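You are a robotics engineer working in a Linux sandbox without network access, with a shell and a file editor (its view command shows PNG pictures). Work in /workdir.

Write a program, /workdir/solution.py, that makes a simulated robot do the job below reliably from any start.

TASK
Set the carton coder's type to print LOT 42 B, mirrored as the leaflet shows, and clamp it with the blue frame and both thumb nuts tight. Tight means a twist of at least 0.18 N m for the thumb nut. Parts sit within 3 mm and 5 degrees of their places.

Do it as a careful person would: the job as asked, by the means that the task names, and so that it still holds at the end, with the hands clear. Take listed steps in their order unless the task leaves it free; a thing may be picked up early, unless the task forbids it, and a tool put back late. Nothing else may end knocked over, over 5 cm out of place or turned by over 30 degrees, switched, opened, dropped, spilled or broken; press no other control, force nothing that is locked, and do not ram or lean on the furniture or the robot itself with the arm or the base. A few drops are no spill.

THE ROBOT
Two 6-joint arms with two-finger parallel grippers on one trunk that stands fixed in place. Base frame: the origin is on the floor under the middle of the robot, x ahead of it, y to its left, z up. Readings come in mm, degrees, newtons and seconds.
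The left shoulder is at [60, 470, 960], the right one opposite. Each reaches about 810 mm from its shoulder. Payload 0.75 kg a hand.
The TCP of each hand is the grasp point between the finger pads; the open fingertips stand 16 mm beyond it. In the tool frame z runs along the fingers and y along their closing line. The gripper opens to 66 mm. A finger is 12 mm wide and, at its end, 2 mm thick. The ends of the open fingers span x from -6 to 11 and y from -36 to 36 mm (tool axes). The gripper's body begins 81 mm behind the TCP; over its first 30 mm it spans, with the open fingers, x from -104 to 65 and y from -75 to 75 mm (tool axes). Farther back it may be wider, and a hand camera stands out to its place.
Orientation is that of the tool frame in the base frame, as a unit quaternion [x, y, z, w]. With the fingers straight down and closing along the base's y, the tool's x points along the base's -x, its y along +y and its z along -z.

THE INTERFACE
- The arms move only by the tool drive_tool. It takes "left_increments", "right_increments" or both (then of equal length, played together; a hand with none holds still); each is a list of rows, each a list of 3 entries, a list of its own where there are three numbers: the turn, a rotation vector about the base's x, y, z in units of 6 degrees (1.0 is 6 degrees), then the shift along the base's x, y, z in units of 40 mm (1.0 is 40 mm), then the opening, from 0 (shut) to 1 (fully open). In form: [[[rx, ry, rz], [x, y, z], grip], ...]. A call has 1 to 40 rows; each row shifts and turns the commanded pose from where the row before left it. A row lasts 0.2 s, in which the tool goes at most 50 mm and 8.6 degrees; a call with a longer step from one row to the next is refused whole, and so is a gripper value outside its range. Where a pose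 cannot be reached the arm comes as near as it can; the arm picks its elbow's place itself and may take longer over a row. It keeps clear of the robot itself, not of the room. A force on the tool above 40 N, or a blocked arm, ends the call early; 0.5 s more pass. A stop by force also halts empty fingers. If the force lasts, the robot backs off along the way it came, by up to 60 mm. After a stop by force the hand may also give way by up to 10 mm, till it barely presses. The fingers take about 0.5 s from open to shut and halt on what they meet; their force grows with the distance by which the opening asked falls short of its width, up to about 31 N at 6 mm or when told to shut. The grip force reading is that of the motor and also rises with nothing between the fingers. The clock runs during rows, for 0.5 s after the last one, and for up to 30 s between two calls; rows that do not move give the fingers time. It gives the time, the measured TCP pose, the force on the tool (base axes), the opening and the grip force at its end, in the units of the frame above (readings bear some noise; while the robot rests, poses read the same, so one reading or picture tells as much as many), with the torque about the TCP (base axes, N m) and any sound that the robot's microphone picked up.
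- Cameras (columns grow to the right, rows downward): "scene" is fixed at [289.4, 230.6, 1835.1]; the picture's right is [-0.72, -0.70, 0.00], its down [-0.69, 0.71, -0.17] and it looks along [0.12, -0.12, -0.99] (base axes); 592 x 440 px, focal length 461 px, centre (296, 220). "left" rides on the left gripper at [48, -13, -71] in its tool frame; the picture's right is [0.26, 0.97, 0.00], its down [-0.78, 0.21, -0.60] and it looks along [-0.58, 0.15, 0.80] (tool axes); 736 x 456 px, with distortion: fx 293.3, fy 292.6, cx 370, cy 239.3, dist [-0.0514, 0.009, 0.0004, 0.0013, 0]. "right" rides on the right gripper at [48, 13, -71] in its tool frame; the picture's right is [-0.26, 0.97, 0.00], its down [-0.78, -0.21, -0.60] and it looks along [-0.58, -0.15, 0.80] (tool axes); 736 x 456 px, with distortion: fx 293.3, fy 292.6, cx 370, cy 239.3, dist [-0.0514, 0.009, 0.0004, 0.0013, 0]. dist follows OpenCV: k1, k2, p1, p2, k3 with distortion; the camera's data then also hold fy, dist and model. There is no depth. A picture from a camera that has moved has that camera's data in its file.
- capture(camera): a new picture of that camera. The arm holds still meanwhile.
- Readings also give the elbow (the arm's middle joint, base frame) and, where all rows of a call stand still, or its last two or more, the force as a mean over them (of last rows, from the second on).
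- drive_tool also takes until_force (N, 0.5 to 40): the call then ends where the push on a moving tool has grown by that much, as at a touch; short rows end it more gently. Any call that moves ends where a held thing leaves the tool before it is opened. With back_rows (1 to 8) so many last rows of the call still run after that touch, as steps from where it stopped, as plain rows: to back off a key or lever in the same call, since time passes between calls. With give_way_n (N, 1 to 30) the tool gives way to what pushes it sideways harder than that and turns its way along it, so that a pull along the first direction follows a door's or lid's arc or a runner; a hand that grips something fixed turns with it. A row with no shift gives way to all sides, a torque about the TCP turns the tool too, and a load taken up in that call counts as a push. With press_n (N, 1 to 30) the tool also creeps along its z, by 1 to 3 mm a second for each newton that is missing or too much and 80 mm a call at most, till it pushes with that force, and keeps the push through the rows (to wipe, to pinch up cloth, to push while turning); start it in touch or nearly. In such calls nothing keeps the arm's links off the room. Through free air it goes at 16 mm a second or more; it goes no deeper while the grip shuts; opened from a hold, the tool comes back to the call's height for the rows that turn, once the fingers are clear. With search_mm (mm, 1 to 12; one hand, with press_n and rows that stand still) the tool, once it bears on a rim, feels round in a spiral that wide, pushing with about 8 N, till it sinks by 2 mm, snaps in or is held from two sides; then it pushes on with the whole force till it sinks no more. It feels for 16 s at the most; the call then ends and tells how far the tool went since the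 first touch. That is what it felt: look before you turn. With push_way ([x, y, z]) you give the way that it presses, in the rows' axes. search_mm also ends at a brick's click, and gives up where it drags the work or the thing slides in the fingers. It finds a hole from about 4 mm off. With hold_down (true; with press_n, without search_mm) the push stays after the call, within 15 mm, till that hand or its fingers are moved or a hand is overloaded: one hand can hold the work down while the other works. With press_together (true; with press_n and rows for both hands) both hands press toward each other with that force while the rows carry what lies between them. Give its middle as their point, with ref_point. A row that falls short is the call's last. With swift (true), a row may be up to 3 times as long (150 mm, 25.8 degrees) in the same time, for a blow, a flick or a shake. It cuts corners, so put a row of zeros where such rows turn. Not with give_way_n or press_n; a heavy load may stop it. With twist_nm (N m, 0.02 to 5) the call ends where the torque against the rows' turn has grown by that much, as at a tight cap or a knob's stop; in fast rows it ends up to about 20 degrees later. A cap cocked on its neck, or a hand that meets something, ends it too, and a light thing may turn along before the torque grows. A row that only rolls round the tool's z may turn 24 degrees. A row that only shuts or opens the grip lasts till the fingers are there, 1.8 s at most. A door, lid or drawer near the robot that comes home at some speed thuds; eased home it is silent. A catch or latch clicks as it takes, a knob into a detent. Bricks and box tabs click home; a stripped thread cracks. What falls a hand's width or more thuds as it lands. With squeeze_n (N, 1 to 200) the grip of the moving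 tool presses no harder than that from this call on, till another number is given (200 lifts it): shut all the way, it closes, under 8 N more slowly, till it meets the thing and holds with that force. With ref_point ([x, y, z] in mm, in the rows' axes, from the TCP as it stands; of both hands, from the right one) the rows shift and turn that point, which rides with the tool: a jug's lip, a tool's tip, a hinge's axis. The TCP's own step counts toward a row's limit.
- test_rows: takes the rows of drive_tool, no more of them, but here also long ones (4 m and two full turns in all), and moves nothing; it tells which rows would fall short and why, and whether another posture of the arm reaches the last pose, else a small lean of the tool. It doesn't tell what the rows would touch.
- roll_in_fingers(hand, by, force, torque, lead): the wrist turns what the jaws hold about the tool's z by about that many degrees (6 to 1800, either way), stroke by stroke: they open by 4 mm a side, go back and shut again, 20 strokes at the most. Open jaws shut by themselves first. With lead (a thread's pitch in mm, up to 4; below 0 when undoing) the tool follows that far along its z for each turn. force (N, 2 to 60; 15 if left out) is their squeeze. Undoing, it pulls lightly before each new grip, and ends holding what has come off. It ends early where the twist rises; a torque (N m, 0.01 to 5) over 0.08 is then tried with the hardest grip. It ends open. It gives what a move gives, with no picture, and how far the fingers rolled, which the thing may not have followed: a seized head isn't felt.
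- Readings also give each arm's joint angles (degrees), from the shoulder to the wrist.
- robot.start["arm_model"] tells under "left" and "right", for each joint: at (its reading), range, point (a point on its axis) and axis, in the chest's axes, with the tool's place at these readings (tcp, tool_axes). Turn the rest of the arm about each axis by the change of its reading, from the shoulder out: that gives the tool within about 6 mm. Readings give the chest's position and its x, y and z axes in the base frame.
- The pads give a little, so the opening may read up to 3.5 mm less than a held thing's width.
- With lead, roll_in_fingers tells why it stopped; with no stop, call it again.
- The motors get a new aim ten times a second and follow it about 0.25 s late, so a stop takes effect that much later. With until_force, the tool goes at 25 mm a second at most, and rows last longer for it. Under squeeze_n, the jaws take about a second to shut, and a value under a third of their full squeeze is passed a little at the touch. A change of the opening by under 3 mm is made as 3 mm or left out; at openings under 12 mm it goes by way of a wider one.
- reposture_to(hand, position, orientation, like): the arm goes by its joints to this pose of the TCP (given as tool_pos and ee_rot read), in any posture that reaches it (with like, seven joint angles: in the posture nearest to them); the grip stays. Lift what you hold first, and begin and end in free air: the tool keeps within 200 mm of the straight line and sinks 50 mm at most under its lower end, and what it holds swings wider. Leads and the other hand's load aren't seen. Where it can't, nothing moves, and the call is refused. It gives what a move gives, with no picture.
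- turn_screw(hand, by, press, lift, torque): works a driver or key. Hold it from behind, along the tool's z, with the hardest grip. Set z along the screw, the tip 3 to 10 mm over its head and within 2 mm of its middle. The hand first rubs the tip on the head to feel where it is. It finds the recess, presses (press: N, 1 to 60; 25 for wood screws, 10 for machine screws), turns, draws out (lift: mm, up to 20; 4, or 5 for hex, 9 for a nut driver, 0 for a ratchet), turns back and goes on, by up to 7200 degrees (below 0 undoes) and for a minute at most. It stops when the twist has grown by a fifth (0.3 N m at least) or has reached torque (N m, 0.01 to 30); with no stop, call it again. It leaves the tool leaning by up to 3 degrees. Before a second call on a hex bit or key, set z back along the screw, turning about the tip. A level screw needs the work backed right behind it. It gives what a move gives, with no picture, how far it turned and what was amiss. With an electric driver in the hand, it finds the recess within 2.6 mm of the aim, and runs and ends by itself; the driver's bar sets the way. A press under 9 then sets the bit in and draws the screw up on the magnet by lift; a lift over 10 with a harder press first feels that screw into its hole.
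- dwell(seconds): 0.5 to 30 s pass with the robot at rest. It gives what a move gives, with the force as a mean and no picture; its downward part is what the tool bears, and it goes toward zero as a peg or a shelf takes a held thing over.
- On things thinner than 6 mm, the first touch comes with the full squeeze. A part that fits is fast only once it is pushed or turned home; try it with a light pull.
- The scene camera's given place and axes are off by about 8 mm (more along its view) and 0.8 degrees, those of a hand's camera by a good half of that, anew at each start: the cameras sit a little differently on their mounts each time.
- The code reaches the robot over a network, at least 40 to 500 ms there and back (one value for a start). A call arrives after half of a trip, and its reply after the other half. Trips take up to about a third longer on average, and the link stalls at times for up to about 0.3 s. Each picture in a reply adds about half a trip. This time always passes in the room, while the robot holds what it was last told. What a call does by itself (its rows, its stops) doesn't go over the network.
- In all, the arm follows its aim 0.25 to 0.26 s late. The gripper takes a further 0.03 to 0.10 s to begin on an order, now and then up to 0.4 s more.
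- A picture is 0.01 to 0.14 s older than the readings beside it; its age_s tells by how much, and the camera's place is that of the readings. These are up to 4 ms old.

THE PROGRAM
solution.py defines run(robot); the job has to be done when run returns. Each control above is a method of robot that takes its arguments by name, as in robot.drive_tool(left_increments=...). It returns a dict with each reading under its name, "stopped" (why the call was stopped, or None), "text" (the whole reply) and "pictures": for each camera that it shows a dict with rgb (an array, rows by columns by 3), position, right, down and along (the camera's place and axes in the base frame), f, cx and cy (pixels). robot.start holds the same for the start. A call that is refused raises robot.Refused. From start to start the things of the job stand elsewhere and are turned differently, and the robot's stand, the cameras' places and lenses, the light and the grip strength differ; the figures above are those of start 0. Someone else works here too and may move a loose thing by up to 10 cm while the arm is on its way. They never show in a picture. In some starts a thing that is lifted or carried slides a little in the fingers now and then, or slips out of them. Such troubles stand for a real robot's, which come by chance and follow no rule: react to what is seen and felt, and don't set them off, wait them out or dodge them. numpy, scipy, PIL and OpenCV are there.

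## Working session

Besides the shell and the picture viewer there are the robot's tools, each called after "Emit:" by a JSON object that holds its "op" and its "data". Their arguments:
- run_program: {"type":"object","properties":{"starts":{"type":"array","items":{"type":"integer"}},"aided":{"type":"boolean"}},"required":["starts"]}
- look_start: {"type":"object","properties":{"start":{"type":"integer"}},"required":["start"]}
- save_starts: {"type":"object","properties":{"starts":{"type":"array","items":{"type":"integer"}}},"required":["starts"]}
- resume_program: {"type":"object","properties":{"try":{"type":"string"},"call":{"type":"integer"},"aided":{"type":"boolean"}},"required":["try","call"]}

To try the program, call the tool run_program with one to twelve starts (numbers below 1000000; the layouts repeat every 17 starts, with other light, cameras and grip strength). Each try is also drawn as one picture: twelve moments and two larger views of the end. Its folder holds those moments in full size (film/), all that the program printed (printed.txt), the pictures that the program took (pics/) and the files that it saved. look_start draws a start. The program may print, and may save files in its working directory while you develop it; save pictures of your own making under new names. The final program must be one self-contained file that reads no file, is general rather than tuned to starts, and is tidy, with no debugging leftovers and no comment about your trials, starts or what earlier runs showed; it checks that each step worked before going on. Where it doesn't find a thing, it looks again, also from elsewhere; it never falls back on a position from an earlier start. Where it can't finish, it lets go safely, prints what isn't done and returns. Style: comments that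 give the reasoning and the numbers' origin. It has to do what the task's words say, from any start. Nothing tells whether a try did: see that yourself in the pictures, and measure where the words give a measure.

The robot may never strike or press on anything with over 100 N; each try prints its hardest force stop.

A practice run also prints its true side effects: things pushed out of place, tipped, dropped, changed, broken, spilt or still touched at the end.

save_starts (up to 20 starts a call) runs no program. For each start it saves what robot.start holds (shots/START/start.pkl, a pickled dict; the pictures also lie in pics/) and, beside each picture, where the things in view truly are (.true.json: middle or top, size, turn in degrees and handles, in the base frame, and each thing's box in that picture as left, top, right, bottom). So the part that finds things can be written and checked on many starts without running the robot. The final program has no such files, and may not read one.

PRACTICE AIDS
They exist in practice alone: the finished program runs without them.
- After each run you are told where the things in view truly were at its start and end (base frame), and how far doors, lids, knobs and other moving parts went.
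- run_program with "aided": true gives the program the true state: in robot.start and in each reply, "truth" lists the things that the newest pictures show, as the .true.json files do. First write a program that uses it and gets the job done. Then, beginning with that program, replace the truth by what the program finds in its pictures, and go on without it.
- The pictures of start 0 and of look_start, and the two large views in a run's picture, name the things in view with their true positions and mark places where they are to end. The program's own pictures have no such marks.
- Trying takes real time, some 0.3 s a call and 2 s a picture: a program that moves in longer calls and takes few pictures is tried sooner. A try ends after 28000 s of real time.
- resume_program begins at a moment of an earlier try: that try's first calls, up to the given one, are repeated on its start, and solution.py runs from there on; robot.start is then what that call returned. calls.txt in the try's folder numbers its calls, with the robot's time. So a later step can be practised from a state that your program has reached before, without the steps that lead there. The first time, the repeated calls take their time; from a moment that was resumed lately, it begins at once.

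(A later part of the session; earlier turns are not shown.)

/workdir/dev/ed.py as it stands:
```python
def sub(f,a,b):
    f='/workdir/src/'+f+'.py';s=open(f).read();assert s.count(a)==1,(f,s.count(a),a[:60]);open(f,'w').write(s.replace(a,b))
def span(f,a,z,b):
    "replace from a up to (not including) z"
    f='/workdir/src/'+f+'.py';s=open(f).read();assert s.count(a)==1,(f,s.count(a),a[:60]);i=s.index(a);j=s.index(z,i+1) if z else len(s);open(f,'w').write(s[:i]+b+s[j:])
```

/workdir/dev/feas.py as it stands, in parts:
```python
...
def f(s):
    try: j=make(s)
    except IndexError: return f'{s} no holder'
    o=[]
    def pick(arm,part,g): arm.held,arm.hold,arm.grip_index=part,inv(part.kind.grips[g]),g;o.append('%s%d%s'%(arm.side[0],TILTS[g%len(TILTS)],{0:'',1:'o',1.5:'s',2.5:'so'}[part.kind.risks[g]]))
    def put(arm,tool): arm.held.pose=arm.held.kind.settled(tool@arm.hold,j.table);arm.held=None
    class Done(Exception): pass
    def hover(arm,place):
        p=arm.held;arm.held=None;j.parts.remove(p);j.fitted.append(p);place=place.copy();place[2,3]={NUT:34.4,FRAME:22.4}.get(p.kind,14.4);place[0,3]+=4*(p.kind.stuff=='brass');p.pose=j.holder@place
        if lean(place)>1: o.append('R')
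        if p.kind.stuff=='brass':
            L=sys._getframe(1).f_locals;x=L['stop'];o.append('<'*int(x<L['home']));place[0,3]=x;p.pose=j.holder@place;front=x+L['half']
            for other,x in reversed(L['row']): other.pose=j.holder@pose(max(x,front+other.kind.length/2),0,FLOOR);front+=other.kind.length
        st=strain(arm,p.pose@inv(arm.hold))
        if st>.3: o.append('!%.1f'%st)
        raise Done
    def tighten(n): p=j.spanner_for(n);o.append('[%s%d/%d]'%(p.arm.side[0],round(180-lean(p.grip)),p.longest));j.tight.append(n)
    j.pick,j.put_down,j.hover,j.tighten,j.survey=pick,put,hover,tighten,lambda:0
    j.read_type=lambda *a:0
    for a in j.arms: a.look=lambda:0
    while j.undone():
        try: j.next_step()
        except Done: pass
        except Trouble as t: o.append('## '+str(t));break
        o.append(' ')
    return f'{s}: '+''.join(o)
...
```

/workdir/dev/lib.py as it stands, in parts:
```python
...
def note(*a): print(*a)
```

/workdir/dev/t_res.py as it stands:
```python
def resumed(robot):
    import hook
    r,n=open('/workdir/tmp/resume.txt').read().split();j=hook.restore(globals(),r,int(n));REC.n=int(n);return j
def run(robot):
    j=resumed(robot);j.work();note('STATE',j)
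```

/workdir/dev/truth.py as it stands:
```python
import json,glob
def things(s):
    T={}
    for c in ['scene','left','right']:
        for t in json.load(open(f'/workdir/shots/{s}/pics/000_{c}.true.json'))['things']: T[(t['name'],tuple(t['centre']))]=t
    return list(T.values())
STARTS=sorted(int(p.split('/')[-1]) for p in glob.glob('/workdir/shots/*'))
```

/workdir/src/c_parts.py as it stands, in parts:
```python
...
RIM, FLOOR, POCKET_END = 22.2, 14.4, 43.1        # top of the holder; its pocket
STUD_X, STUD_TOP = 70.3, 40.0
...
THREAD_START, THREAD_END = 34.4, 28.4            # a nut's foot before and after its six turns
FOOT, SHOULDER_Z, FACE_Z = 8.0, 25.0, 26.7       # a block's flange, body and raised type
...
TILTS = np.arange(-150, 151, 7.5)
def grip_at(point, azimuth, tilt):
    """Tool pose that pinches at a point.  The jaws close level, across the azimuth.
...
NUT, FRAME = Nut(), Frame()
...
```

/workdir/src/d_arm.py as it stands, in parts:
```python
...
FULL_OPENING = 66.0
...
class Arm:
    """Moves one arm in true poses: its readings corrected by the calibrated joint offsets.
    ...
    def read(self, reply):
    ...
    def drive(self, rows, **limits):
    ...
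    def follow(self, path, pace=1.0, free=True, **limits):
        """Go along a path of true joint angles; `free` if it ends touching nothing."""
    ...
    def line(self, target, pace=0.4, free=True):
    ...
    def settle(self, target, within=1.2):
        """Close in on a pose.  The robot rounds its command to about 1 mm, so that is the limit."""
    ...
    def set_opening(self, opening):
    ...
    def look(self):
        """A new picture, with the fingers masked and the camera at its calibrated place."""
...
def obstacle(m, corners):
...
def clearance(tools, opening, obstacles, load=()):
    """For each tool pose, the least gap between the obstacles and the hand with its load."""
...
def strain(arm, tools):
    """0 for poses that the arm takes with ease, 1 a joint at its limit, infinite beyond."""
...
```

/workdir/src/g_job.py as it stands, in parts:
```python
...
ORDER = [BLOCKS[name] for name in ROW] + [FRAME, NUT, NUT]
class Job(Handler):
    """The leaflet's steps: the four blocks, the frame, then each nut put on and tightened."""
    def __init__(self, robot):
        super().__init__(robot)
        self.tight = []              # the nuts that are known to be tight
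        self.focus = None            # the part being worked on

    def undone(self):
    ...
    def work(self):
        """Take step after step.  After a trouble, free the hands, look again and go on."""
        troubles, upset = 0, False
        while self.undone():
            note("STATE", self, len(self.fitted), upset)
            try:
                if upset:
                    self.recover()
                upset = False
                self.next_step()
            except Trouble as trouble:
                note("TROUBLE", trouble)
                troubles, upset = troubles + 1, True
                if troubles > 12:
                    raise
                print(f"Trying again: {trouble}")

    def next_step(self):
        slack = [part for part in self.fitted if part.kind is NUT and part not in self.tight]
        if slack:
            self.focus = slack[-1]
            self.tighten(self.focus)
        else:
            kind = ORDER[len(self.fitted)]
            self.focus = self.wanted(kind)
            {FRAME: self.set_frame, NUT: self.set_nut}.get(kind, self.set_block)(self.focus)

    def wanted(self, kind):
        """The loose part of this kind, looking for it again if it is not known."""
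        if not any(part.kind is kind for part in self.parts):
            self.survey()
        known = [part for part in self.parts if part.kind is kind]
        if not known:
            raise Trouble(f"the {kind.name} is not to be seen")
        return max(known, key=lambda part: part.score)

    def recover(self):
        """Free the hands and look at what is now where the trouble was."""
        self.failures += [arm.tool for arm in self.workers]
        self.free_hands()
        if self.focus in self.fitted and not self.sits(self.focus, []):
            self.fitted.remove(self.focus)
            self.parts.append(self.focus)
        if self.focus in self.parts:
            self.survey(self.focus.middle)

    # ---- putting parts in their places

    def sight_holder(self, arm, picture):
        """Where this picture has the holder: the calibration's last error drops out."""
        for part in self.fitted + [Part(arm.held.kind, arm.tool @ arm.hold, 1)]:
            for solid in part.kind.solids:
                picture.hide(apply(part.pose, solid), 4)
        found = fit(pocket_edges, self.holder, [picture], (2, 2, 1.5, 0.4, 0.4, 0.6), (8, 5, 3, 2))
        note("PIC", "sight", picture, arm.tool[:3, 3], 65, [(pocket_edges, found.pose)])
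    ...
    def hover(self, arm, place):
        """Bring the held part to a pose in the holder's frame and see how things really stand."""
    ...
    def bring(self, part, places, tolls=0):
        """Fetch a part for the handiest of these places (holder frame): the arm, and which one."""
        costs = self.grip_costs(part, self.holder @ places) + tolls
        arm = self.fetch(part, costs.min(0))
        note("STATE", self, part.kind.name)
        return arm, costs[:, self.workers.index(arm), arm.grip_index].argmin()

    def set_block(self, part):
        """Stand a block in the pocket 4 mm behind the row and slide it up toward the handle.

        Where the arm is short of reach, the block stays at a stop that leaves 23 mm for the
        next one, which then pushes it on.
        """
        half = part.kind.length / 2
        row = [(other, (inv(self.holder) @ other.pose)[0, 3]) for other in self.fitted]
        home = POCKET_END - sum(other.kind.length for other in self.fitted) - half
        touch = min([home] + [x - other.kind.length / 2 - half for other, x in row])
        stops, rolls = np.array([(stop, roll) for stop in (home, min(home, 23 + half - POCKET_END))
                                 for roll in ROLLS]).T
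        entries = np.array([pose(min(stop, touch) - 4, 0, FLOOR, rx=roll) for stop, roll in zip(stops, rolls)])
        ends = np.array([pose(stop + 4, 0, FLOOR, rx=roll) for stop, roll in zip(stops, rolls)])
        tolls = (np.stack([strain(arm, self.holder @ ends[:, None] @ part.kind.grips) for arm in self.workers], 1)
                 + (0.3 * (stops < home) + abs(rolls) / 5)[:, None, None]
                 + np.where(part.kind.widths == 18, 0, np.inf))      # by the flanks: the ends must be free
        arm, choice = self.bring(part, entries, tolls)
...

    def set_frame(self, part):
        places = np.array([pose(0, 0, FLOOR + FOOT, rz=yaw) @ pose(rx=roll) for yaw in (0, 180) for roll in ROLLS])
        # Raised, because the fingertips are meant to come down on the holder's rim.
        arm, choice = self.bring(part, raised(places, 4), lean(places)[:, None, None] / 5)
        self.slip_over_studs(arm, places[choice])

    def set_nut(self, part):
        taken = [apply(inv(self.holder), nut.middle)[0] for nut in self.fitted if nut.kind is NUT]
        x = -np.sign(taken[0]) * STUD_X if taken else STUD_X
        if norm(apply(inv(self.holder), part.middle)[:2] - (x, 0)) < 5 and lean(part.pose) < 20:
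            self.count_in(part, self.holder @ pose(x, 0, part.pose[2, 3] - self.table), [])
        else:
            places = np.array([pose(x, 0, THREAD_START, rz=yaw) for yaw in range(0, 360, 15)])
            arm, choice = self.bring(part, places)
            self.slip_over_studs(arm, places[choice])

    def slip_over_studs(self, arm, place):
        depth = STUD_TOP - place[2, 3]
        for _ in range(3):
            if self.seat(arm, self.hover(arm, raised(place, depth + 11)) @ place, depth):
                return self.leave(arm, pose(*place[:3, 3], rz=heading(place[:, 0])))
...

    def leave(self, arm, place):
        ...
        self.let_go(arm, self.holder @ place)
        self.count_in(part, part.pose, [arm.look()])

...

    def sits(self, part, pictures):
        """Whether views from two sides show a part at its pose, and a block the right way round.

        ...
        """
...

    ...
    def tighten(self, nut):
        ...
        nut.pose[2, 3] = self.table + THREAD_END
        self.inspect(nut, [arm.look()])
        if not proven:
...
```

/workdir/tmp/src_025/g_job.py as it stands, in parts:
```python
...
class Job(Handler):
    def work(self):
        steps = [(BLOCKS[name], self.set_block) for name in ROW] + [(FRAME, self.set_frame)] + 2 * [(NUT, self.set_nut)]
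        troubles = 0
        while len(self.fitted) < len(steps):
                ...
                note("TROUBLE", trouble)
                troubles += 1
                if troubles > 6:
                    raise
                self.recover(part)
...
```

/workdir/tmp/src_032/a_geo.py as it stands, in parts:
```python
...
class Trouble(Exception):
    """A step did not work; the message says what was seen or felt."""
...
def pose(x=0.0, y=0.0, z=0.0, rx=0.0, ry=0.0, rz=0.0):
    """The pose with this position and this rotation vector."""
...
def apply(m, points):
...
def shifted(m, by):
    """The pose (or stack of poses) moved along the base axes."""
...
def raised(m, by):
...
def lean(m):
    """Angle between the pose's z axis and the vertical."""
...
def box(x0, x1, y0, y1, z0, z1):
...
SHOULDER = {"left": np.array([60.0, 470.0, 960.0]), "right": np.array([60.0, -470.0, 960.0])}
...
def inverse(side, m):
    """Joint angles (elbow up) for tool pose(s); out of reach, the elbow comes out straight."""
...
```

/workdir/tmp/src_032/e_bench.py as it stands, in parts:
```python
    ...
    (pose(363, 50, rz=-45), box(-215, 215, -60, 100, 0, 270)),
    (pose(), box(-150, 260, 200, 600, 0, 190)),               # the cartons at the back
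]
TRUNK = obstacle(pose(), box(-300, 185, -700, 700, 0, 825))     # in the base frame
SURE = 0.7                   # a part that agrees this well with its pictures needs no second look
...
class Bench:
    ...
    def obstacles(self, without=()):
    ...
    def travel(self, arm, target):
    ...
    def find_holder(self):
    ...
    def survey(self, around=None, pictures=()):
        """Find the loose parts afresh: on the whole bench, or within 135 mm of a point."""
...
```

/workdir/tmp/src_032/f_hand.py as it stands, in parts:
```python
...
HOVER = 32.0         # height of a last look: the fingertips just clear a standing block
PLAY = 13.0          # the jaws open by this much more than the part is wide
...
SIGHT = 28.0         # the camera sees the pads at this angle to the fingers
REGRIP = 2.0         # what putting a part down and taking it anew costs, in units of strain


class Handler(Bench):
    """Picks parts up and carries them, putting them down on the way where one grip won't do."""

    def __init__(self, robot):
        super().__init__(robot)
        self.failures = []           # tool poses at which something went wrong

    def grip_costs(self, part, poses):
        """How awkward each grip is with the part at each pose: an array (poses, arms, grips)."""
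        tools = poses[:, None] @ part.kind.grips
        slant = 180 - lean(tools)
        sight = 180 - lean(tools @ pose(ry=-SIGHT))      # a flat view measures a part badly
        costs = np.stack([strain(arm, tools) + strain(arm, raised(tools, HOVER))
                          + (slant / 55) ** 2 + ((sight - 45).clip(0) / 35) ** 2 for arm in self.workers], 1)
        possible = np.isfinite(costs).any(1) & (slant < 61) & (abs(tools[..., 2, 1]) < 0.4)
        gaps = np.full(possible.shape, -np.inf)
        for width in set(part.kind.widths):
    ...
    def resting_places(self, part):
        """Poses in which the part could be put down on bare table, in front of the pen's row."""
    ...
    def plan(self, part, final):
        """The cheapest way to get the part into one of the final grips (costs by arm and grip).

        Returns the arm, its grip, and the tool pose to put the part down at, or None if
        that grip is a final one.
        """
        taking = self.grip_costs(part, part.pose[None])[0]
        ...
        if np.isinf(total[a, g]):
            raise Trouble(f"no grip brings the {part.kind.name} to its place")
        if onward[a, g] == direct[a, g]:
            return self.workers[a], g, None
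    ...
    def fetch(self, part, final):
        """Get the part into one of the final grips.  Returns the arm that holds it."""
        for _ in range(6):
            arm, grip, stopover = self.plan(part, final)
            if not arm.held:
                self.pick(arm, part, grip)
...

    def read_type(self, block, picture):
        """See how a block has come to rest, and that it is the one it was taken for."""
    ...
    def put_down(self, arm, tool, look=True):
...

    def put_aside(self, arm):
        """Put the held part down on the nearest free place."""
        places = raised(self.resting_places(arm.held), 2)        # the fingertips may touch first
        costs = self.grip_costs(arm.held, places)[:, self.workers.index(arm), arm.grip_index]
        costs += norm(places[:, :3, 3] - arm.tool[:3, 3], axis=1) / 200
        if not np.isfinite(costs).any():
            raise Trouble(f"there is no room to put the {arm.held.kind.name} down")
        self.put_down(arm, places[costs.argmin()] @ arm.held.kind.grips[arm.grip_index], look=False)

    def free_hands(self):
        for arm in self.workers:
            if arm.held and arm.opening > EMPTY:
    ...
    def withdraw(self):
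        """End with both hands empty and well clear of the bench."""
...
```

```bash
cd /workdir && cat > dev/t_seat.py <<'E'
def old_seat(arm, goal, depth):
    def height(): return (arm.tool @ arm.hold)[2, 3] - goal[2, 3]
    arm.line(raised(goal, depth + 4) @ inv(arm.hold), 0.3, free=False)
    arm.line(raised(goal, depth - 8) @ inv(arm.hold), 0.1, free=False)
    for radius in (2.5, 4, 5.5):
        level = height()
        if level < depth - 3.5: break
        t = np.linspace(0, 1, 60);size = np.minimum(1, 6 * np.minimum(t, 1 - t))
        poses = [goal @ pose(r * np.cos(a), r * np.sin(a), level - 6, rz=0.4 * r * np.sin(2.5 * a)) for r, a in zip(radius * size, 4 * np.pi * t)]
        arm.follow(inverse(arm.side, np.array(poses) @ inv(arm.hold)), 0.06, free=False)
    else:
        if height() > depth - 3.5: return False
    arm.line(raised(goal, -6) @ inv(arm.hold), 0.15, free=False)
    return height() < depth / 2
def run(robot):
    j=resumed(robot);arm=[a for a in j.arms if a.held][0];k=arm.held.kind
    if k is NUT:
        x=-STUD_X if j.tight else STUD_X
        places=np.array([pose(x,0,THREAD_START,rz=y) for y in range(0,360,15)])
    else: places=np.array([pose(0,0,FLOOR+FOOT,rz=y) for y in (0,180)])
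    place=places[j.grip_costs(arm.held,j.holder@raised(places,4))[:,j.workers.index(arm),arm.grip_index].argmin()];depth=STUD_TOP-place[2,3]
    for i in range(9):
        e=np.r_[np.cos(i*2.4),np.sin(i*2.4),0]*(0,1,2)[i%3]
        for name,f in (('new',j.seat),('old',old_seat))[:int(open('/workdir/tmp/n.txt').read())]:
            g=shifted(j.hover(arm,raised(place,depth+11))@place,e);t=REC.t
            ok=f(arm,g,depth)
            z=[q['centre'][2]-j.table for q in REC.last['truth'] if ('nut' if k is NUT else 'clamp') in q['name'] and norm((q['centre']-g[:3,3])[:2])<15]
            note('RES',name,e[:2],ok,round(REC.t-t),np.round(z))
E
echo 2 > tmp/n.txt; echo 032_start12 214 > tmp/resume.txt; python3 build.py dev/t_res.py dev/t_seat.py
```

```text
(no output)
```

Emit:
{"op": "resume_program", "data": {"try": "032_start12", "call": 214, "aided": true}}

```text
start 12: the program ran to its end; ended at 1006 s after 161 calls; force stops 0; side effects: coder nut1 is still touched; picture: runs/033_start12/film.png
truly, at the start (base frame, mm): letter b type block middle [481.0, 57.0, 758.0], turned -115.0 degrees; figure two type block middle [461.0, 175.0, 758.0], turned 83.0 degrees; figure four type block middle [451.0, -53.0, 758.0], turned -19.0 degrees; word lot type block middle [533.0, 274.0, 758.0], turned -65.0 degrees; clamp frame middle [459.0, -198.0, 760.0], turned -109.0 degrees; thumb nut middle [458.0, 102.0, 757.0], turned -110.0 degrees; thumb nut middle [312.0, 302.0, 757.0], turned -20.0 degrees; figure seven type block middle [403.0, 57.0, 766.0], turned -84.0 degrees; frame rest middle [459.0, -198.0, 751.0], turned -109.0 degrees; figure one type block middle [393.0, 148.0, 766.0], turned -84.0 degrees; type board middle [391.0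, 162.0, 749.0], turned -84.0 degrees; type holder middle [545.0, 3.0, 767.0], turned -84.0 degrees; letter a type block middle [380.0, 262.0, 766.0], turned -84.0 degrees; leaflet middle [628.0, -307.0, 878.0], turned -129.0 degrees; rear open box tuck flap middle [768.0, -61.0, 917.0], turned to 62.0 degrees (shut 10.0, open 80.0)
truly, at the end (base frame, mm): letter b type block middle [536.0, 82.0, 772.0], turned -84.0 degrees; figure two type block middle [537.0, 66.0, 772.0], turned -84.0 degrees; figure four type block middle [539.0, 51.0, 772.0], turned -84.0 degrees; clamp frame middle [539.0, 49.0, 770.0], turned -84.0 degrees; thumb nut middle [458.0, 102.0, 757.0], turned -110.0 degrees; thumb nut middle [556.0, -18.0, 795.0], turned -129.0 degrees; type holder middle [545.0, 3.0, 767.0], turned -84.0 degrees; figure seven type block middle [403.0, 57.0, 766.0], turned -84.0 degrees; frame rest middle [459.0, -199.0, 751.0], turned -109.0 degrees; figure one type block middle [393.0, 148.0, 766.0], turned -84.0 degrees; type board middle [391.0, 162.0, 749.0], turned -84.0 degrees; rear open box lid middle [787.0, -56.0, 860.0], turned to 115.0 degrees (shut 0.0, open 115.0); rear open box tuck flap middle [768.0, -61.0, 917.0], turned to 62.0 degrees (shut 10.0, open 80.0); marker pen middle [633.0, 262.0, 754.0], turned 14.0 degrees; packing slip middle [745.0, 192.0, 745.0], turned 101.0 degrees; leaflet middle [628.0, -307.0, 878.0], turned -129.0 degrees
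truly, parts that move: rear open box tuck flap turns from 10 (shut) to 80 (open) degrees: 62 at the start, 62 to 62 on the way, 62 at the end; rear open box lid turns from 0 (shut) to 115 (open) degrees: 115 at the start, 115 to 115 on the way, 115 at the end; rear open box right dust flap turns from 0 (shut) to 150 (open) degrees: 112 at the start, 112 to 112 on the way, 112 at the end; rear open box left dust flap turns from 0 (shut) to 150 (open) degrees: 112 at the start, 112 to 112 on the way, 112 at the end
```

```bash
cd /workdir && ls -d runs/033*; grep -E 'RES|CRASH' -A0 runs/033*/out.txt | grep -v '^--'; grep seat runs/033*/out.txt | head -40 | cut -c1-70
```

```text
runs/033_start12
[221 502s] RES new [0. 0.] True 11 [48.]
[230 534s] RES old [0. 0.] True 31 [48.]
[237 547s] RES new [-0.74  0.68] True 11 [48.]
[248 598s] RES old [-0.74  0.68] False 49 [54.]
[259 623s] RES new [ 0.17 -1.99] True 23 [48.]
[268 656s] RES old [ 0.17 -1.99] True 31 [48.]
[275 669s] RES new [0. 0.] True 11 [48.]
[287 721s] RES old [0. 0.] True 51 [48.]
[295 735s] RES new [-0.98 -0.17] True 12 [48.]
[304 768s] RES old [-0.98 -0.17] True 31 [48.]
[311 781s] RES new [ 1.69 -1.07] True 11 [48.]
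[322 832s] RES old [ 1.69 -1.07] False 49 [54.]
[329 845s] RES new [-0.  0.] True 11 [48.]
[338 878s] RES old [-0.  0.] True 31 [48.]
[345 890s] RES new [-0.46 -0.89] True 11 [48.]
[356 941s] RES old [-0.46 -0.89] False 49 [54.]
[364 955s] RES new [1.88 0.69] True 12 [48.]
[375 1006s] RES old [1.88 0.69] False 49 [52.]
[218 495s] seat [ 2.34  2.79  6.82  0.74 -0.49  0.02] 24.40
[219 497s] seat [-0.81 -2.24  3.51 -0.43  0.18 -0.12] 24.40
[220 500s] seat [-0.37 -0.59  0.79 -0.41  0.29  0.43] 24.40
[221 502s] seat [-0.41  0.16  0.45  0.16  0.38  0.48] 24.40
[234 541s] seat [ 1.8   1.31  6.76  0.57 -0.25 -0.11] 24.40
[235 543s] seat [-0.71 -1.29  6.69 -0.01  0.09  0.1 ] 24.40
[236 546s] seat [-0.37 -0.57  2.42 -0.43  0.11  0.36] 24.40
[237 547s] seat [-0.1   0.86  0.58  0.22  0.15  0.36] 24.40
[252 605s] seat [ 0.95  1.76  5.53  0.4  -0.02  0.01] 24.40
[253 607s] seat [-0.77 -3.85  5.08 -0.48  0.13  0.06] 24.40
[254 610s] seat [ 0.6  -0.08  5.12 -0.2   0.06  0.14] 24.40
[255 612s] seat [-0.84 -1.73  5.   -0.06  0.17  0.29] 24.40
[256 615s] seat [-0.2   0.48  4.76 -0.32  0.15 -0.24] 24.40
[257 618s] seat [-2.44 -1.55  3.9  -0.02  0.25  0.28] 24.40
[258 621s] seat [-2.43 -0.35 -1.18 -0.72  0.25  1.16] 24.40
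[259 623s] seat [-2.38  0.   -1.2  -0.27  0.48  0.54] 24.40
[272 662s] seat [ 1.43  1.35  5.67  0.74  0.06 -0.29] 24.40
[273 664s] seat [-0.49 -1.75  3.58 -0.27  0.27 -0.25] 24.40
[274 667s] seat [-0.42 -0.67 -0.12 -0.3   0.1   0.15] 24.40
[275 669s] seat [-0.31  0.47 -0.14  0.08 -0.04  0.3 ] 24.40
[292 729s] seat [ 0.98  1.27  5.95  0.62 -0.18 -0.19] 24.40
[293 731s] seat [-1.02 -1.06  5.33 -0.02 -0.08  0.06] 24.40
[294 733s] seat [-0.98 -0.55  0.21 -0.77  0.04  0.37] 24.40
[295 735s] seat [-0.62  0.72  0.2   0.11  0.01  0.27] 24.40
[308 774s] seat [ 0.29  3.27  7.8   0.93 -0.14  0.03] 24.40
[309 777s] seat [-0.37 -3.58  4.6  -0.52  0.16 -0.07] 24.40
[310 779s] seat [-0.57 -2.66  2.   -0.8   0.25  0.37] 24.40
[311 781s] seat [-0.57 -2.    1.49 -0.51  0.32  0.46] 24.40
[326 838s] seat [ 0.82  1.67  7.09  0.71 -0.19 -0.03] 24.40
[327 841s] seat [-0.64 -2.29  4.8  -0.22  0.3  -0.43] 24.40
[328 843s] seat [-0.55 -2.07  1.39 -0.77  0.19  0.68] 24.40
[329 845s] seat [-0.18 -0.16  0.94  0.13  0.18  0.24] 24.40
[342 884s] seat [ 0.31  2.13  6.53  0.51 -0.14 -0.12] 24.40
[343 886s] seat [-1.27 -1.3   4.13 -0.41  0.02 -0.26] 24.40
[344 888s] seat [-1.02 -0.54  0.64 -0.51 -0.1   0.25] 24.40
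[345 890s] seat [-1.04  0.04  0.41 -0.05  0.22  0.37] 24.40
[361 948s] seat [ 1.32  1.31  6.15  0.87 -0.29 -0.26] 24.40
[362 951s] seat [ 0.24 -1.86  5.88 -0.04 -0.18 -0.23] 24.40
[363 953s] seat [ 0.42 -2.35  0.32 -0.84  0.25  0.2 ] 24.40
[364 955s] seat [ 0.96 -0.88  0.21 -0.25  0.1   0.14] 24.40
```

```bash
cd /workdir && python3 - <<'E'
import sys;sys.path.insert(0,'dev')
from ed import *
sub('e_bench','''    (pose(), box(-150, 260, 200, 600, 0, 190)),               # the cartons at the back
''','''    (pose(), box(-150, 260, 200, 600, 0, 190)),               # the cartons at the back
    (pose(-205, 114, rz=8), box(-72, 72, -9, 9, 0, 18)),      # the marker pen
''')
sub('f_hand','''        self.failures = []           # tool poses at which something went wrong
''','''        self.failures = []           # tool poses at which something went wrong
        self.focus = None            # the part being worked on
''')
sub('g_job','''        self.focus = None            # the part being worked on
''','')
sub('f_hand','''        Returns the arm, its grip, and the tool pose to put the part down at, or None if
        that grip is a final one.
''','''        Returns the arm (None if there is no way), its grip, and the tool pose to put the
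        part down at (None if that grip is a final one).
''')
sub('f_hand','''            raise Trouble(f"no grip brings the {part.kind.name} to its place")
''','''            return None, None, None
''')
span('f_hand','''        for _ in range(6):
            arm, grip, stopover''','''            if not arm.held:''','''        self.focus = part
        for _ in range(6):
            arm, grip, stopover = self.plan(part, final)
            if arm is None:
                self.free_hands()
                self.draw_nearer(part)
                break
''')
sub('f_hand','''    def read_type(self''','''    def draw_nearer(self, part):
        """Pinch a part that no square grip reaches in any way at all, and move it to a handy place."""
        others, own = self.obstacles(without=[part]), [obstacle(part.pose, part.kind.corners)]
        tools = np.array([grip_at(part.middle + (0, 0, 2), azimuth, tilt)
                          for azimuth in range(0, 360, 10) for tilt in TILTS[abs(TILTS) <= 60]])
        openings = np.arange(36, 67, 6)      # the narrowest that fits is the most nearly square
        fits = [np.where((clearance(tools, opening, own) > 3) & (clearance(tools, opening, others) > 0),
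                         opening / 10, np.inf) for opening in openings]
        costs = np.array([fits + strain(arm, tools) + awkwardness(tools) for arm in self.workers])
        spots = self.resting_places(part)[:, :3, 3]
        if np.isinf(costs.min()) or not len(spots):
            raise Trouble(f"no hand gets at the {part.kind.name}")
        a, o, t = np.unravel_index(costs.argmin(), costs.shape)
        arm, tool = self.workers[a], tools[t]
        ends = np.array([shifted(tool, (spot - part.middle) * (1, 1, 0)) for spot in spots])
        costs = (strain(arm, ends) + abs(norm((spots - SHOULDER[arm.side])[:, :2], axis=1) - HANDY) / 50
                 + norm(spots - part.middle, axis=1) / 200 - clearance(ends, FULL_OPENING, others[1:]).clip(None, 20) / 4)
        note("draw nearer", part.kind.name, arm.side, openings[o], 180 - lean(tool), ends[costs.argmin(), :3, 3])
        arm.grip = openings[o] / FULL_OPENING
        self.travel(arm, raised(tool, HOVER + 10))
        arm.settle(raised(tool, 24), 2.5)
        arm.line(tool, 0.2, free=False)
        arm.set_opening(0)
        arm.held, arm.hold, arm.grip_index = part, inv(arm.tool) @ part.pose, None
        arm.line(raised(arm.tool, HOVER), 0.3)
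        self.put_down(arm, ends[costs.argmin()], look=False)

    def read_type(self''')
sub('f_hand','''        slant = 180 - lean(tools)
        sight = 180 - lean(tools @ pose(ry=-SIGHT))      # a flat view measures a part badly
        costs = np.stack([strain(arm, tools) + strain(arm, raised(tools, HOVER))
                          + (slant / 55) ** 2 + ((sight - 45).clip(0) / 35) ** 2 for arm in self.workers], 1)
        possible = np.isfinite(costs).any(1) & (slant < 61) & (abs(tools[..., 2, 1]) < 0.4)
''','''        costs = np.stack([strain(arm, tools) + strain(arm, raised(tools, HOVER)) + awkwardness(tools)
                          for arm in self.workers], 1)
        possible = np.isfinite(costs).any(1) & (lean(tools) > 119) & (abs(tools[..., 2, 1]) < 0.4)
''')
sub('f_hand','''in units of strain

''','''in units of strain
HANDY = 430.0        # this far from its shoulder a hand can point down and lean every way


def awkwardness(tools):
    """The cost of a leaning hand, and of a flat view, which measures a part badly."""
    slant, sight = 180 - lean(tools), 180 - lean(tools @ pose(ry=-SIGHT))
    return (slant / 55) ** 2 + ((sight - 45).clip(0) / 35) ** 2

''')
span('f_hand','''    def put_aside(self''','''    def free_hands''','''    def put_aside(self, arm):
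        """Put the held part down on the nearest free place."""
        tools = raised(self.resting_places(arm.held), 4) @ inv(arm.hold)      # the fingertips may touch first
        gaps = clearance(tools, arm.opening + PLAY, self.obstacles(without=[arm.held]))
        costs = (strain(arm, tools) + awkwardness(tools) - gaps.clip(None, 8) / 4
                 + norm((tools - arm.tool) / (2, 2, 2, 200), axis=(1, 2)))
        if not np.isfinite(costs).any():
            raise Trouble(f"there is no room to put the {arm.held.kind.name} down")
        self.put_down(arm, tools[costs.argmin()], look=False)

''')
sub('f_hand','arm.held, arm.hold, arm.grip_index = part, inv(arm.tool) @ part.pose, None','arm.held, arm.hold = part, inv(arm.tool) @ part.pose')

sub('g_job','''                upset = False
                self.next_step()
''','''                self.next_step()
                troubles = 0
''')
sub('g_job','troubles, upset = 0, False','troubles = 0')
sub('g_job','len(self.fitted), upset)','len(self.fitted), troubles)')
sub('g_job','                if upset:\n','                if troubles:\n')
sub('g_job','''                troubles, upset = troubles + 1, True
                if troubles > 12:''','''                troubles += 1
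                self.failures += [arm.tool for arm in self.workers if not arm.parked]
                if troubles > 9 or len(self.failures) > 30:''')
span('g_job','''        slack = [part for part in self.fitted if part.kind is NUT and''','''    def wanted''','''        if self.fitted and self.fitted[-1].kind is NUT and self.fitted[-1] not in self.tight:
            self.focus = self.fitted[-1]
            self.tighten(self.focus)
        else:
            kind = ORDER[len(self.fitted)]
            self.focus = self.wanted(kind)
            {FRAME: self.set_frame, NUT: self.set_nut}.get(kind, self.set_block)(self.focus)

''')
span('g_job','''        self.failures += [arm.tool for arm in self.workers]
        self.free_hands()''','''    # ---- putting parts''','''        self.free_hands()
        misplaced = self.first_misplaced([])
        if misplaced:                # it has to be set anew, and so has all that came after it
            first = self.fitted.index(misplaced)
            self.fitted, self.parts = self.fitted[:first], self.parts + self.fitted[first:]
            self.survey(misplaced.middle)
        if self.focus in self.parts:
            self.survey(self.focus.middle)

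''')
sub('g_job','''        costs = self.grip_costs(part, self.holder @ places) + tolls
''','''        for other in self.parts:
            if other is not part and (abs(apply(inv(self.holder), other.middle)[:2]) < (STUD_X - 15, 20)).all():
                self.put_aside(self.fetch(other, np.zeros((len(self.workers), len(other.kind.grips)))))
        costs = self.grip_costs(part, self.holder @ places) + tolls
        if np.isinf(costs.min()):
            raise Trouble(f"no hand reaches the place of the {part.kind.name}")
''')
sub('g_job','''        """Fetch a part for the handiest of these places (holder frame): the arm, and which one."""
''','''        """Fetch a part for the handiest of these places (holder frame): the arm, and which one.

        Whatever a mishap has left on the holder is cleared away first.
        """
''')
sub('g_job','''        touch = min([home]''','''        if self.lies_at(part, (home, 0, FLOOR)) and self.holder[:3, 0] @ part.pose[:3, 0] > 0.98:
            return self.count_in(part, pose(home, 0, FLOOR), [])
        touch = min([home]''')
sub('g_job','''    def set_frame(self, part):
''','''    def set_frame(self, part):
        if self.lies_at(part, (0, 0, FLOOR + FOOT)):
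            return self.count_in(part, pose(0, 0, FLOOR + FOOT), [])
''')
span('g_job','''        taken = [apply(inv(self.holder), nut.middle)''','''    def slip_over''','''        studs = [x for x in (STUD_X, -STUD_X) if not any(self.lies_at(nut, (x, 0)) for nut in self.tight)]
        for x in studs:
            for nut in self.parts:
                if nut.kind is NUT and self.lies_at(nut, (x, 0)):        # it was left or fell there
                    return self.count_in(nut, pose(x, 0, nut.pose[2, 3] - self.table), [])
        places = np.array([pose(studs[0], 0, THREAD_START, rz=yaw) for yaw in range(0, 360, 15)])
        arm, choice = self.bring(part, places)
        self.slip_over_studs(arm, places[choice])

    def lies_at(self, part, point):
        """Whether a part was seen upright at a point, or over one, in the holder's frame."""
        return norm((inv(self.holder) @ part.pose)[:len(point), 3] - point) < 4 and lean(part.pose) < 15

''')
span('g_job','''        self.count_in(part, part.pose, [arm.look()])''','''    def sits(''','''        self.count_in(part, place, [arm.look()])

    def count_in(self, part, place, pictures):
        part.pose = self.holder @ place
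        self.parts.remove(part)
        self.fitted.append(part)
        self.inspect(pictures)

    def inspect(self, pictures):
        misplaced = self.first_misplaced(pictures)
        if misplaced:
            raise Trouble(f"the {misplaced.kind.name} does not sit in its place")

    def first_misplaced(self, pictures):
        """Check every part that a hand may have shifted: all of them until a nut holds them."""
        nuts = [part for part in self.fitted if part.kind is NUT]
        return next((part for part in nuts or self.fitted
                     if part not in self.tight and not self.sits(part, pictures)), None)

''')
sub('g_job','self.inspect(nut, [arm.look()])','self.inspect([arm.look()])')
E
cat > dev/t_drop.py <<'E'
def run(robot):
    "whole job without tightening; parts are let fall at random moments of carrying"
    rng=np.random.default_rng(int(abs(robot.start['left_tool_pos'][0])*10)+int(open('/workdir/tmp/n.txt').read()));drive=Arm.drive;count={}
    def dropping(arm,rows,**k):
        key=len(job.fitted)
        far=norm(np.sum([r[1] for r in rows],0)[:2])*40
        if arm.held and arm.grip==0 and count.get(key,0)<1 and far>25 and rng.random()<.8:
            count[key]=count.get(key,0)+1;n=int(rng.integers(0,max(1,len(rows)-4)))
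            rows=[[*r[:2],0 if i<n else min(1,(arm.opening+14)/66)] for i,r in enumerate(rows[:n+2])]+[[[0,0,0],[0,0,0],min(1,(arm.opening+14)/66)]]*2
            drive(arm,rows);drive(arm,[[[0,0,0],[0,0,0],0]]*2);arm.aim=None
            note('DROP',arm.held.kind.name,apply(inv(job.holder),arm.tool[:3,3]).round(),arm.opening)
            raise Trouble('test drop')
        drive(arm,rows,**k)
    Arm.drive=dropping
    job=Job(robot);job.tighten=job.tight.append
    import builtins;globals()['print']=lambda s:0 if 'test drop' in str(s) else builtins.print(str(s)[:110])
    job.find_holder();job.survey(pictures=[p for p,_,_ in job.sightings])
    try: job.work();print('ALL DONE')
    except Trouble as t: print('GAVE UP %s'%t)
    job.withdraw()
E
echo 0 > tmp/n.txt; python3 build.py dev/t_drop.py; sed -i 's/j.pick,j.put_down,/j.draw_nearer=lambda p:o.append("DRAG");j.free_hands=lambda:0;j.pick,j.put_down,/' dev/feas.py;  OMP_NUM_THREADS=1 python3 dev/feas.py 27 10 13 7
```

```text
27: r0R r-22R r-52r0R r0R r0R r-15 [r15/90] r15 [r15/90] 
10: r0l37<!0.6 l37< l37 l30 r15sl37s!1.0 r30 [r30/45] l22 [l22/60] 
13: l45< l37< l37 l7l30 l37o r30 [r22/45] l15 [l22/90] 
7: l37R< r37R l37 l37 r37 r37 [r15/90] l15 [l22/60] 
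```

Emit:
{"op": "run_program", "data": {"starts": [3,27,4,40,11,25], "aided": true}}

```text
start 3: the program ran to its end; ended at 1273 s after 634 calls; force stops 0; side effects: none; picture: runs/034_start3/film.png
truly, at the start (base frame, mm): letter b type block middle [458.0, 53.0, 764.0], turned 38.0 degrees; figure two type block middle [547.0, 26.0, 764.0], turned -71.0 degrees; figure four type block middle [563.0, 80.0, 764.0], turned -143.0 degrees; word lot type block middle [434.0, 210.0, 764.0], turned 150.0 degrees; clamp frame middle [318.0, -279.0, 765.0], turned -91.0 degrees; thumb nut middle [465.0, 105.0, 762.0], turned 141.0 degrees; thumb nut middle [406.0, -188.0, 762.0], turned -30.0 degrees; leaflet middle [487.0, -500.0, 883.0], turned -143.0 degrees; rear open box tuck flap middle [684.0, -295.0, 922.0], turned to 62.0 degrees (shut 10.0, open 80.0); rear open box lid middle [703.0, -295.0, 866.0], turned to 115.0 degrees (shut 0.0, open 115.0); frame rest middle [318.0, -279.0, 756.0], turned -91.0 degrees; type holder middle [482.0, -179.0, 772.0], turned -98.0 degrees; figure seven type block middle [358.0, -92.0, 772.0], turned -98.0 degrees; rear open box left dust flap middle [777.0, -371.0, 828.0], turned to 112.0 degrees (shut 0.0, open 150.0); rear open box right dust flap middle [776.0, -218.0, 828.0], turned to 112.0 degrees (shut 0.0, open 150.0); empty sweet box middle [780.0, -295.0, 783.0], turned 90.0 degrees
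truly, at the end (base frame, mm): letter b type block middle [493.0, -101.0, 778.0], turned -98.0 degrees; figure two type block middle [491.0, -118.0, 778.0], turned -98.0 degrees; figure four type block middle [489.0, -133.0, 778.0], turned -98.0 degrees; word lot type block middle [485.0, -159.0, 778.0], turned -98.0 degrees; clamp frame middle [489.0, -133.0, 775.0], turned -98.0 degrees; thumb nut middle [498.0, -64.0, 796.0], turned 72.0 degrees; thumb nut middle [479.0, -203.0, 796.0], turned -130.0 degrees; leaflet middle [487.0, -500.0, 883.0], turned -143.0 degrees; frame rest middle [318.0, -279.0, 756.0], turned -91.0 degrees
truly, parts that move: rear open box tuck flap turns from 10 (shut) to 80 (open) degrees: 62 at the start, 62 to 62 on the way, 62 at the end; rear open box lid turns from 0 (shut) to 115 (open) degrees: 115 at the start, 115 to 115 on the way, 115 at the end; rear open box left dust flap turns from 0 (shut) to 150 (open) degrees: 112 at the start, 112 to 112 on the way, 112 at the end; rear open box right dust flap turns from 0 (shut) to 150 (open) degrees: 112 at the start, 112 to 112 on the way, 112 at the end
Trying again: the left arm halted: stopped in row 5 (left hand): the held thing left the tool; the commanded p
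ALL DONE

start 27: the program ran to its end; ended at 1902 s after 1009 calls; force stops 0; side effects: none; picture: runs/034_start27/film.png
truly, at the start (base frame, mm): letter b type block middle [537.0, -275.0, 772.0], turned 104.0 degrees; figure two type block middle [733.0, -270.0, 772.0], turned 52.0 degrees; figure four type block middle [703.0, -400.0, 772.0], turned -162.0 degrees; word lot type block middle [542.0, -586.0, 777.0], turned 117.0 degrees; clamp frame middle [515.0, -737.0, 774.0], turned -74.0 degrees; thumb nut middle [459.0, -608.0, 771.0], turned -124.0 degrees; thumb nut middle [631.0, -412.0, 771.0], turned -58.0 degrees; figure one type block middle [564.0, -426.0, 780.0], turned -103.0 degrees; figure seven type block middle [544.0, -514.0, 780.0], turned -103.0 degrees; type board middle [567.0, -411.0, 763.0], turned -103.0 degrees; letter a type block middle [589.0, -313.0, 780.0], turned -103.0 degrees; type holder middle [642.0, -627.0, 780.0], turned -102.0 degrees
truly, at the end (base frame, mm): letter b type block middle [658.0, -551.0, 786.0], turned -102.0 degrees; figure two type block middle [654.0, -567.0, 786.0], turned -102.0 degrees; figure four type block middle [651.0, -582.0, 786.0], turned -102.0 degrees; word lot type block middle [646.0, -607.0, 786.0], turned -102.0 degrees; clamp frame middle [652.0, -583.0, 784.0], turned 78.0 degrees; thumb nut middle [637.0, -651.0, 804.0], turned -72.0 degrees; thumb nut middle [826.0, -555.0, 771.0], turned 145.0 degrees; figure seven type block middle [544.0, -514.0, 780.0], turned -103.0 degrees; figure one type block middle [564.0, -426.0, 780.0], turned -103.0 degrees; type board middle [567.0, -411.0, 763.0], turned -103.0 degrees
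truly, parts that move: rear open box tuck flap turns from 10 (shut) to 80 (open) degrees: 62 at the start, 62 to 62 on the way, 62 at the end; rear open box lid turns from 0 (shut) to 115 (open) degrees: 115 at the start, 115 to 115 on the way, 115 at the end; rear open box right dust flap turns from 0 (shut) to 150 (open) degrees: 112 at the start, 112 to 112 on the way, 112 at the end; rear open box left dust flap turns from 0 (shut) to 150 (open) degrees: 112 at the start, 112 to 112 on the way, 112 at the end
Trying again: the jaws shut to 22 mm on the 4, not to 18
Trying again: the B does not go into the pocket
Trying again: the nut does not sit in its place
Trying again: the nut does not come into a grip that fits it
Trying again: the nut is not in the fingers as it was gripped
Trying again: the nut does not sit in its place
Trying again: the nut is not to be seen
Trying again: no hand gets at the nut
Trying again: the nut is not to be seen
Trying again: no hand gets at the nut
Trying again: no hand gets at the nut
Trying again: the nut is not to be seen
GAVE UP the nut is not to be seen

start 4: the program ran to its end; ended at 2158 s after 951 calls; force stops 0; side effects: none; picture: runs/034_start4/film.png
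truly, at the start (base frame, mm): letter b type block middle [520.0, 281.0, 772.0], turned -36.0 degrees; figure two type block middle [313.0, -2.0, 772.0], turned -136.0 degrees; figure four type block middle [410.0, 97.0, 772.0], turned -20.0 degrees; word lot type block middle [483.0, 152.0, 772.0], turned 78.0 degrees; clamp frame middle [424.0, -309.0, 774.0], turned -106.0 degrees; thumb nut middle [448.0, -65.0, 771.0], turned -73.0 degrees; thumb nut middle [458.0, 57.0, 771.0], turned 113.0 degrees; letter a type block middle [359.0, 112.0, 780.0], turned -82.0 degrees; figure seven type block middle [386.0, -92.0, 780.0], turned -82.0 degrees; figure one type block middle [374.0, -2.0, 780.0], turned -82.0 degrees; type board middle [372.0, 13.0, 763.0], turned -82.0 degrees; type holder middle [529.0, -143.0, 780.0], turned -82.0 degrees; frame rest middle [424.0, -309.0, 765.0], turned -106.0 degrees; marker cap middle [596.0, 168.0, 767.0], turned 16.0 degrees; marker pen middle [611.0, 118.0, 768.0], turned 16.0 degrees; rear open box tuck flap middle [754.0, -202.0, 930.0], turned to 62.0 degrees (shut 10.0, open 80.0)
truly, at the end (base frame, mm): letter b type block middle [518.0, -65.0, 786.0], turned -82.0 degrees; figure two type block middle [521.0, -82.0, 786.0], turned -82.0 degrees; figure four type block middle [523.0, -97.0, 786.0], turned -82.0 degrees; word lot type block middle [527.0, -123.0, 786.0], turned -82.0 degrees; clamp frame middle [523.0, -98.0, 784.0], turned -82.0 degrees; thumb nut middle [533.0, -168.0, 804.0], turned -8.0 degrees; thumb nut middle [668.0, 53.0, 770.0], turned -153.0 degrees; frame rest middle [424.0, -309.0, 765.0], turned -106.0 degrees; leaflet middle [619.0, -452.0, 891.0], turned -127.0 degrees
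truly, parts that move: rear open box tuck flap turns from 10 (shut) to 80 (open) degrees: 62 at the start, 62 to 62 on the way, 62 at the end; rear open box lid turns from 0 (shut) to 115 (open) degrees: 115 at the start, 115 to 115 on the way, 115 at the end; rear open box left dust flap turns from 0 (shut) to 150 (open) degrees: 112 at the start, 112 to 112 on the way, 112 at the end; rear open box right dust flap turns from 0 (shut) to 150 (open) degrees: 112 at the start, 112 to 112 on the way, 112 at the end
Trying again: the right hand is held up 6 mm from its aim
Trying again: the nut does not sit in its place
Trying again: the nut does not sit in its place
Trying again: the nut is not to be seen
Trying again: the nut is not to be seen
Trying again: the nut is not to be seen
Trying again: the nut is not to be seen
Trying again: the nut is not to be seen
Trying again: the nut is not to be seen
GAVE UP no hand gets at the nut

start 40: the program ran to its end; ended at 2000 s after 1085 calls; force stops 0; side effects: none; picture: runs/034_start40/film.png
truly, at the start (base frame, mm): letter b type block middle [367.0, 99.0, 767.0], turned 62.0 degrees; figure two type block middle [422.0, 103.0, 760.0], turned 89.0 degrees; figure four type block middle [420.0, 137.0, 767.0], turned -136.0 degrees; word lot type block middle [372.0, -153.0, 767.0], turned -124.0 degrees; clamp frame middle [517.0, -174.0, 768.0], turned -36.0 degrees; thumb nut middle [467.0, 113.0, 765.0], turned -168.0 degrees; thumb nut middle [436.0, -32.0, 765.0], turned -69.0 degrees; figure seven type block middle [378.0, -59.0, 775.0], turned -56.0 degrees; frame rest middle [517.0, -174.0, 759.0], turned -36.0 degrees; figure one type block middle [327.0, 17.0, 775.0],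 turned -56.0 degrees; type holder middle [528.0, -40.0, 775.0], turned -56.0 degrees; type board middle [318.0, 29.0, 757.0], turned -56.0 degrees; letter a type block middle [262.0, 112.0, 775.0], turned -56.0 degrees; marker cap middle [450.0, 268.0, 761.0], turned 42.0 degrees; marker pen middle [486.0, 230.0, 762.0], turned 42.0 degrees; leaflet middle [746.0, -277.0, 886.0], turned -101.0 degrees
truly, at the end (base frame, mm): letter b type block middle [484.0, 24.0, 781.0], turned -56.0 degrees; figure two type block middle [493.0, 11.0, 781.0], turned -56.0 degrees; figure four type block middle [502.0, -2.0, 781.0], turned -56.0 degrees; word lot type block middle [517.0, -23.0, 781.0], turned -56.0 degrees; clamp frame middle [502.0, -2.0, 778.0], turned 124.0 degrees; thumb nut middle [745.0, 144.0, 764.0], turned -65.0 degrees; thumb nut middle [542.0, -61.0, 799.0], turned -141.0 degrees; marker cap middle [450.0, 268.0, 761.0], turned 42.0 degrees; packing slip middle [540.0, 372.0, 754.0], turned 118.0 degrees
truly, parts that move: rear open box tuck flap turns from 10 (shut) to 80 (open) degrees: 62 at the start, 62 to 62 on the way, 62 at the end; rear open box lid turns from 0 (shut) to 115 (open) degrees: 115 at the start, 115 to 115 on the way, 115 at the end; rear open box right dust flap turns from 0 (shut) to 150 (open) degrees: 112 at the start, 112 to 112 on the way, 112 at the end; rear open box left dust flap turns from 0 (shut) to 150 (open) degrees: 112 at the start, 112 to 112 on the way, 112 at the end
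Trying again: the frame does not come into a grip that fits it
Trying again: the frame does not come into a grip that fits it
Trying again: the frame does not come into a grip that fits it
Trying again: the frame does not come into a grip that fits it
Trying again: the frame does not come into a grip that fits it
Trying again: the nut does not sit in its place
Trying again: the nut is not to be seen
Trying again: the nut is not to be seen
Trying again: the nut is not to be seen
Trying again: the nut is not to be seen
Trying again: the nut is not to be seen
Trying again: the nut is not to be seen
Trying again: the nut is not to be seen
GAVE UP the nut is not to be seen

start 11: the program ran to its end; ended at 1123 s after 617 calls; force stops 0; side effects: none; picture: runs/034_start11/film.png
truly, at the start (base frame, mm): letter b type block middle [477.0, 307.0, 768.0], turned -146.0 degrees; figure two type block middle [528.0, 300.0, 768.0], turned 112.0 degrees; figure four type block middle [306.0, 316.0, 768.0], turned -126.0 degrees; word lot type block middle [481.0, 243.0, 768.0], turned -64.0 degrees; clamp frame middle [384.0, -80.0, 770.0], turned -104.0 degrees; thumb nut middle [495.0, 424.0, 767.0], turned -72.0 degrees; thumb nut middle [369.0, 457.0, 767.0], turned 15.0 degrees; figure seven type block middle [369.0, 118.0, 776.0], turned -86.0 degrees; frame rest middle [384.0, -80.0, 761.0], turned -104.0 degrees; type holder middle [508.0, 58.0, 777.0], turned -86.0 degrees; figure one type block middle [363.0, 209.0, 776.0], turned -86.0 degrees; type board middle [362.0, 224.0, 759.0], turned -86.0 degrees; letter a type block middle [356.0, 324.0, 776.0], turned -86.0 degrees; leaflet middle [577.0, -257.0, 888.0], turned -131.0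 degrees; rear open box tuck flap middle [728.0, -16.0, 927.0], turned to 62.0 degrees (shut 10.0, open 80.0); rear open box lid middle [747.0, -13.0, 870.0], turned to 115.0 degrees (shut 0.0, open 115.0)
truly, at the end (base frame, mm): letter b type block middle [503.0, 136.0, 782.0], turned -87.0 degrees; figure two type block middle [504.0, 119.0, 782.0], turned -86.0 degrees; figure four type block middle [505.0, 103.0, 782.0], turned -86.0 degrees; word lot type block middle [507.0, 77.0, 782.0], turned -86.0 degrees; clamp frame middle [505.0, 102.0, 780.0], turned -87.0 degrees; thumb nut middle [501.0, 172.0, 801.0], turned -160.0 degrees; thumb nut middle [510.0, 33.0, 801.0], turned -130.0 degrees; letter a type block middle [356.0, 324.0, 776.0], turned -86.0 degrees; figure one type block middle [363.0, 209.0, 776.0], turned -86.0 degrees; type board middle [362.0, 224.0, 759.0], turned -86.0 degrees; leaflet middle [577.0, -257.0, 888.0], turned -131.0 degrees
truly, parts that move: rear open box tuck flap turns from 10 (shut) to 80 (open) degrees: 62 at the start, 62 to 62 on the way, 62 at the end; rear open box lid turns from 0 (shut) to 115 (open) degrees: 115 at the start, 115 to 115 on the way, 115 at the end; rear open box right dust flap turns from 0 (shut) to 150 (open) degrees: 112 at the start, 112 to 112 on the way, 112 at the end; rear open box left dust flap turns from 0 (shut) to 150 (open) degrees: 112 at the start, 112 to 112 on the way, 112 at the end
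Trying again: the left arm halted: stopped in row 7 (left hand): the held thing left the tool; the commanded p
Trying again: the B is not to be seen
Trying again: the B is not to be seen
Trying again: the left arm halted: stopped in row 7 (left hand): the held thing left the tool; the commanded p
ALL DONE

start 25: the program ran to its end; ended at 1317 s after 658 calls; force stops 0; side effects: coder rest tipped; coder rest on the floor; picture: runs/034_start25/film.png
truly, at the start (base frame, mm): letter b type block middle [337.0, 142.0, 773.0], turned 138.0 degrees; figure two type block middle [480.0, -3.0, 773.0], turned -34.0 degrees; figure four type block middle [435.0, -52.0, 773.0], turned -90.0 degrees; word lot type block middle [487.0, 103.0, 773.0], turned 44.0 degrees; clamp frame middle [434.0, -423.0, 774.0], turned -71.0 degrees; thumb nut middle [407.0, 137.0, 771.0], turned 52.0 degrees; thumb nut middle [311.0, 86.0, 771.0], turned -100.0 degrees; letter a type block middle [373.0, 9.0, 781.0], turned -85.0 degrees; figure one type block middle [384.0, -106.0, 781.0], turned -85.0 degrees; type board middle [382.0, -91.0, 763.0], turned -85.0 degrees; figure seven type block middle [392.0, -197.0, 781.0], turned -85.0 degrees; type holder middle [533.0, -253.0, 781.0], turned -85.0 degrees; marker cap middle [613.0, 55.0, 767.0], turned 13.0 degrees; marker pen middle [626.0, 4.0, 768.0], turned 13.0 degrees; frame rest middle [434.0, -423.0, 765.0], turned -71.0 degrees; rear open box tuck flap middle [755.0, -321.0, 931.0], turned to 62.0 degrees (shut 10.0, open 80.0)
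truly, at the end (base frame, mm): letter b type block middle [526.0, -176.0, 787.0], turned -85.0 degrees; figure two type block middle [527.0, -192.0, 787.0], turned -85.0 degrees; figure four type block middle [528.0, -207.0, 787.0], turned -85.0 degrees; word lot type block middle [531.0, -233.0, 787.0], turned -85.0 degrees; clamp frame middle [529.0, -207.0, 784.0], turned -85.0 degrees; thumb nut middle [528.0, -283.0, 805.0], turned -69.0 degrees; thumb nut middle [522.0, -138.0, 805.0], turned 64.0 degrees; figure seven type block middle [392.0, -197.0, 781.0], turned -85.0 degrees; leaflet middle [609.0, -566.0, 892.0], turned -130.0 degrees
truly, parts that move: rear open box tuck flap turns from 10 (shut) to 80 (open) degrees: 62 at the start, 62 to 62 on the way, 62 at the end; rear open box lid turns from 0 (shut) to 115 (open) degrees: 115 at the start, 115 to 115 on the way, 115 at the end; rear open box right dust flap turns from 0 (shut) to 150 (open) degrees: 112 at the start, 112 to 112 on the way, 112 at the end; rear open box left dust flap turns from 0 (shut) to 150 (open) degrees: 112 at the start, 112 to 112 on the way, 112 at the end
Trying again: the right arm halted: stopped in row 6 (right hand): the held thing left the tool; the commanded
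Trying again: the frame does not come into a grip that fits it
Trying again: the nut does not sit in its place
ALL DONE
```

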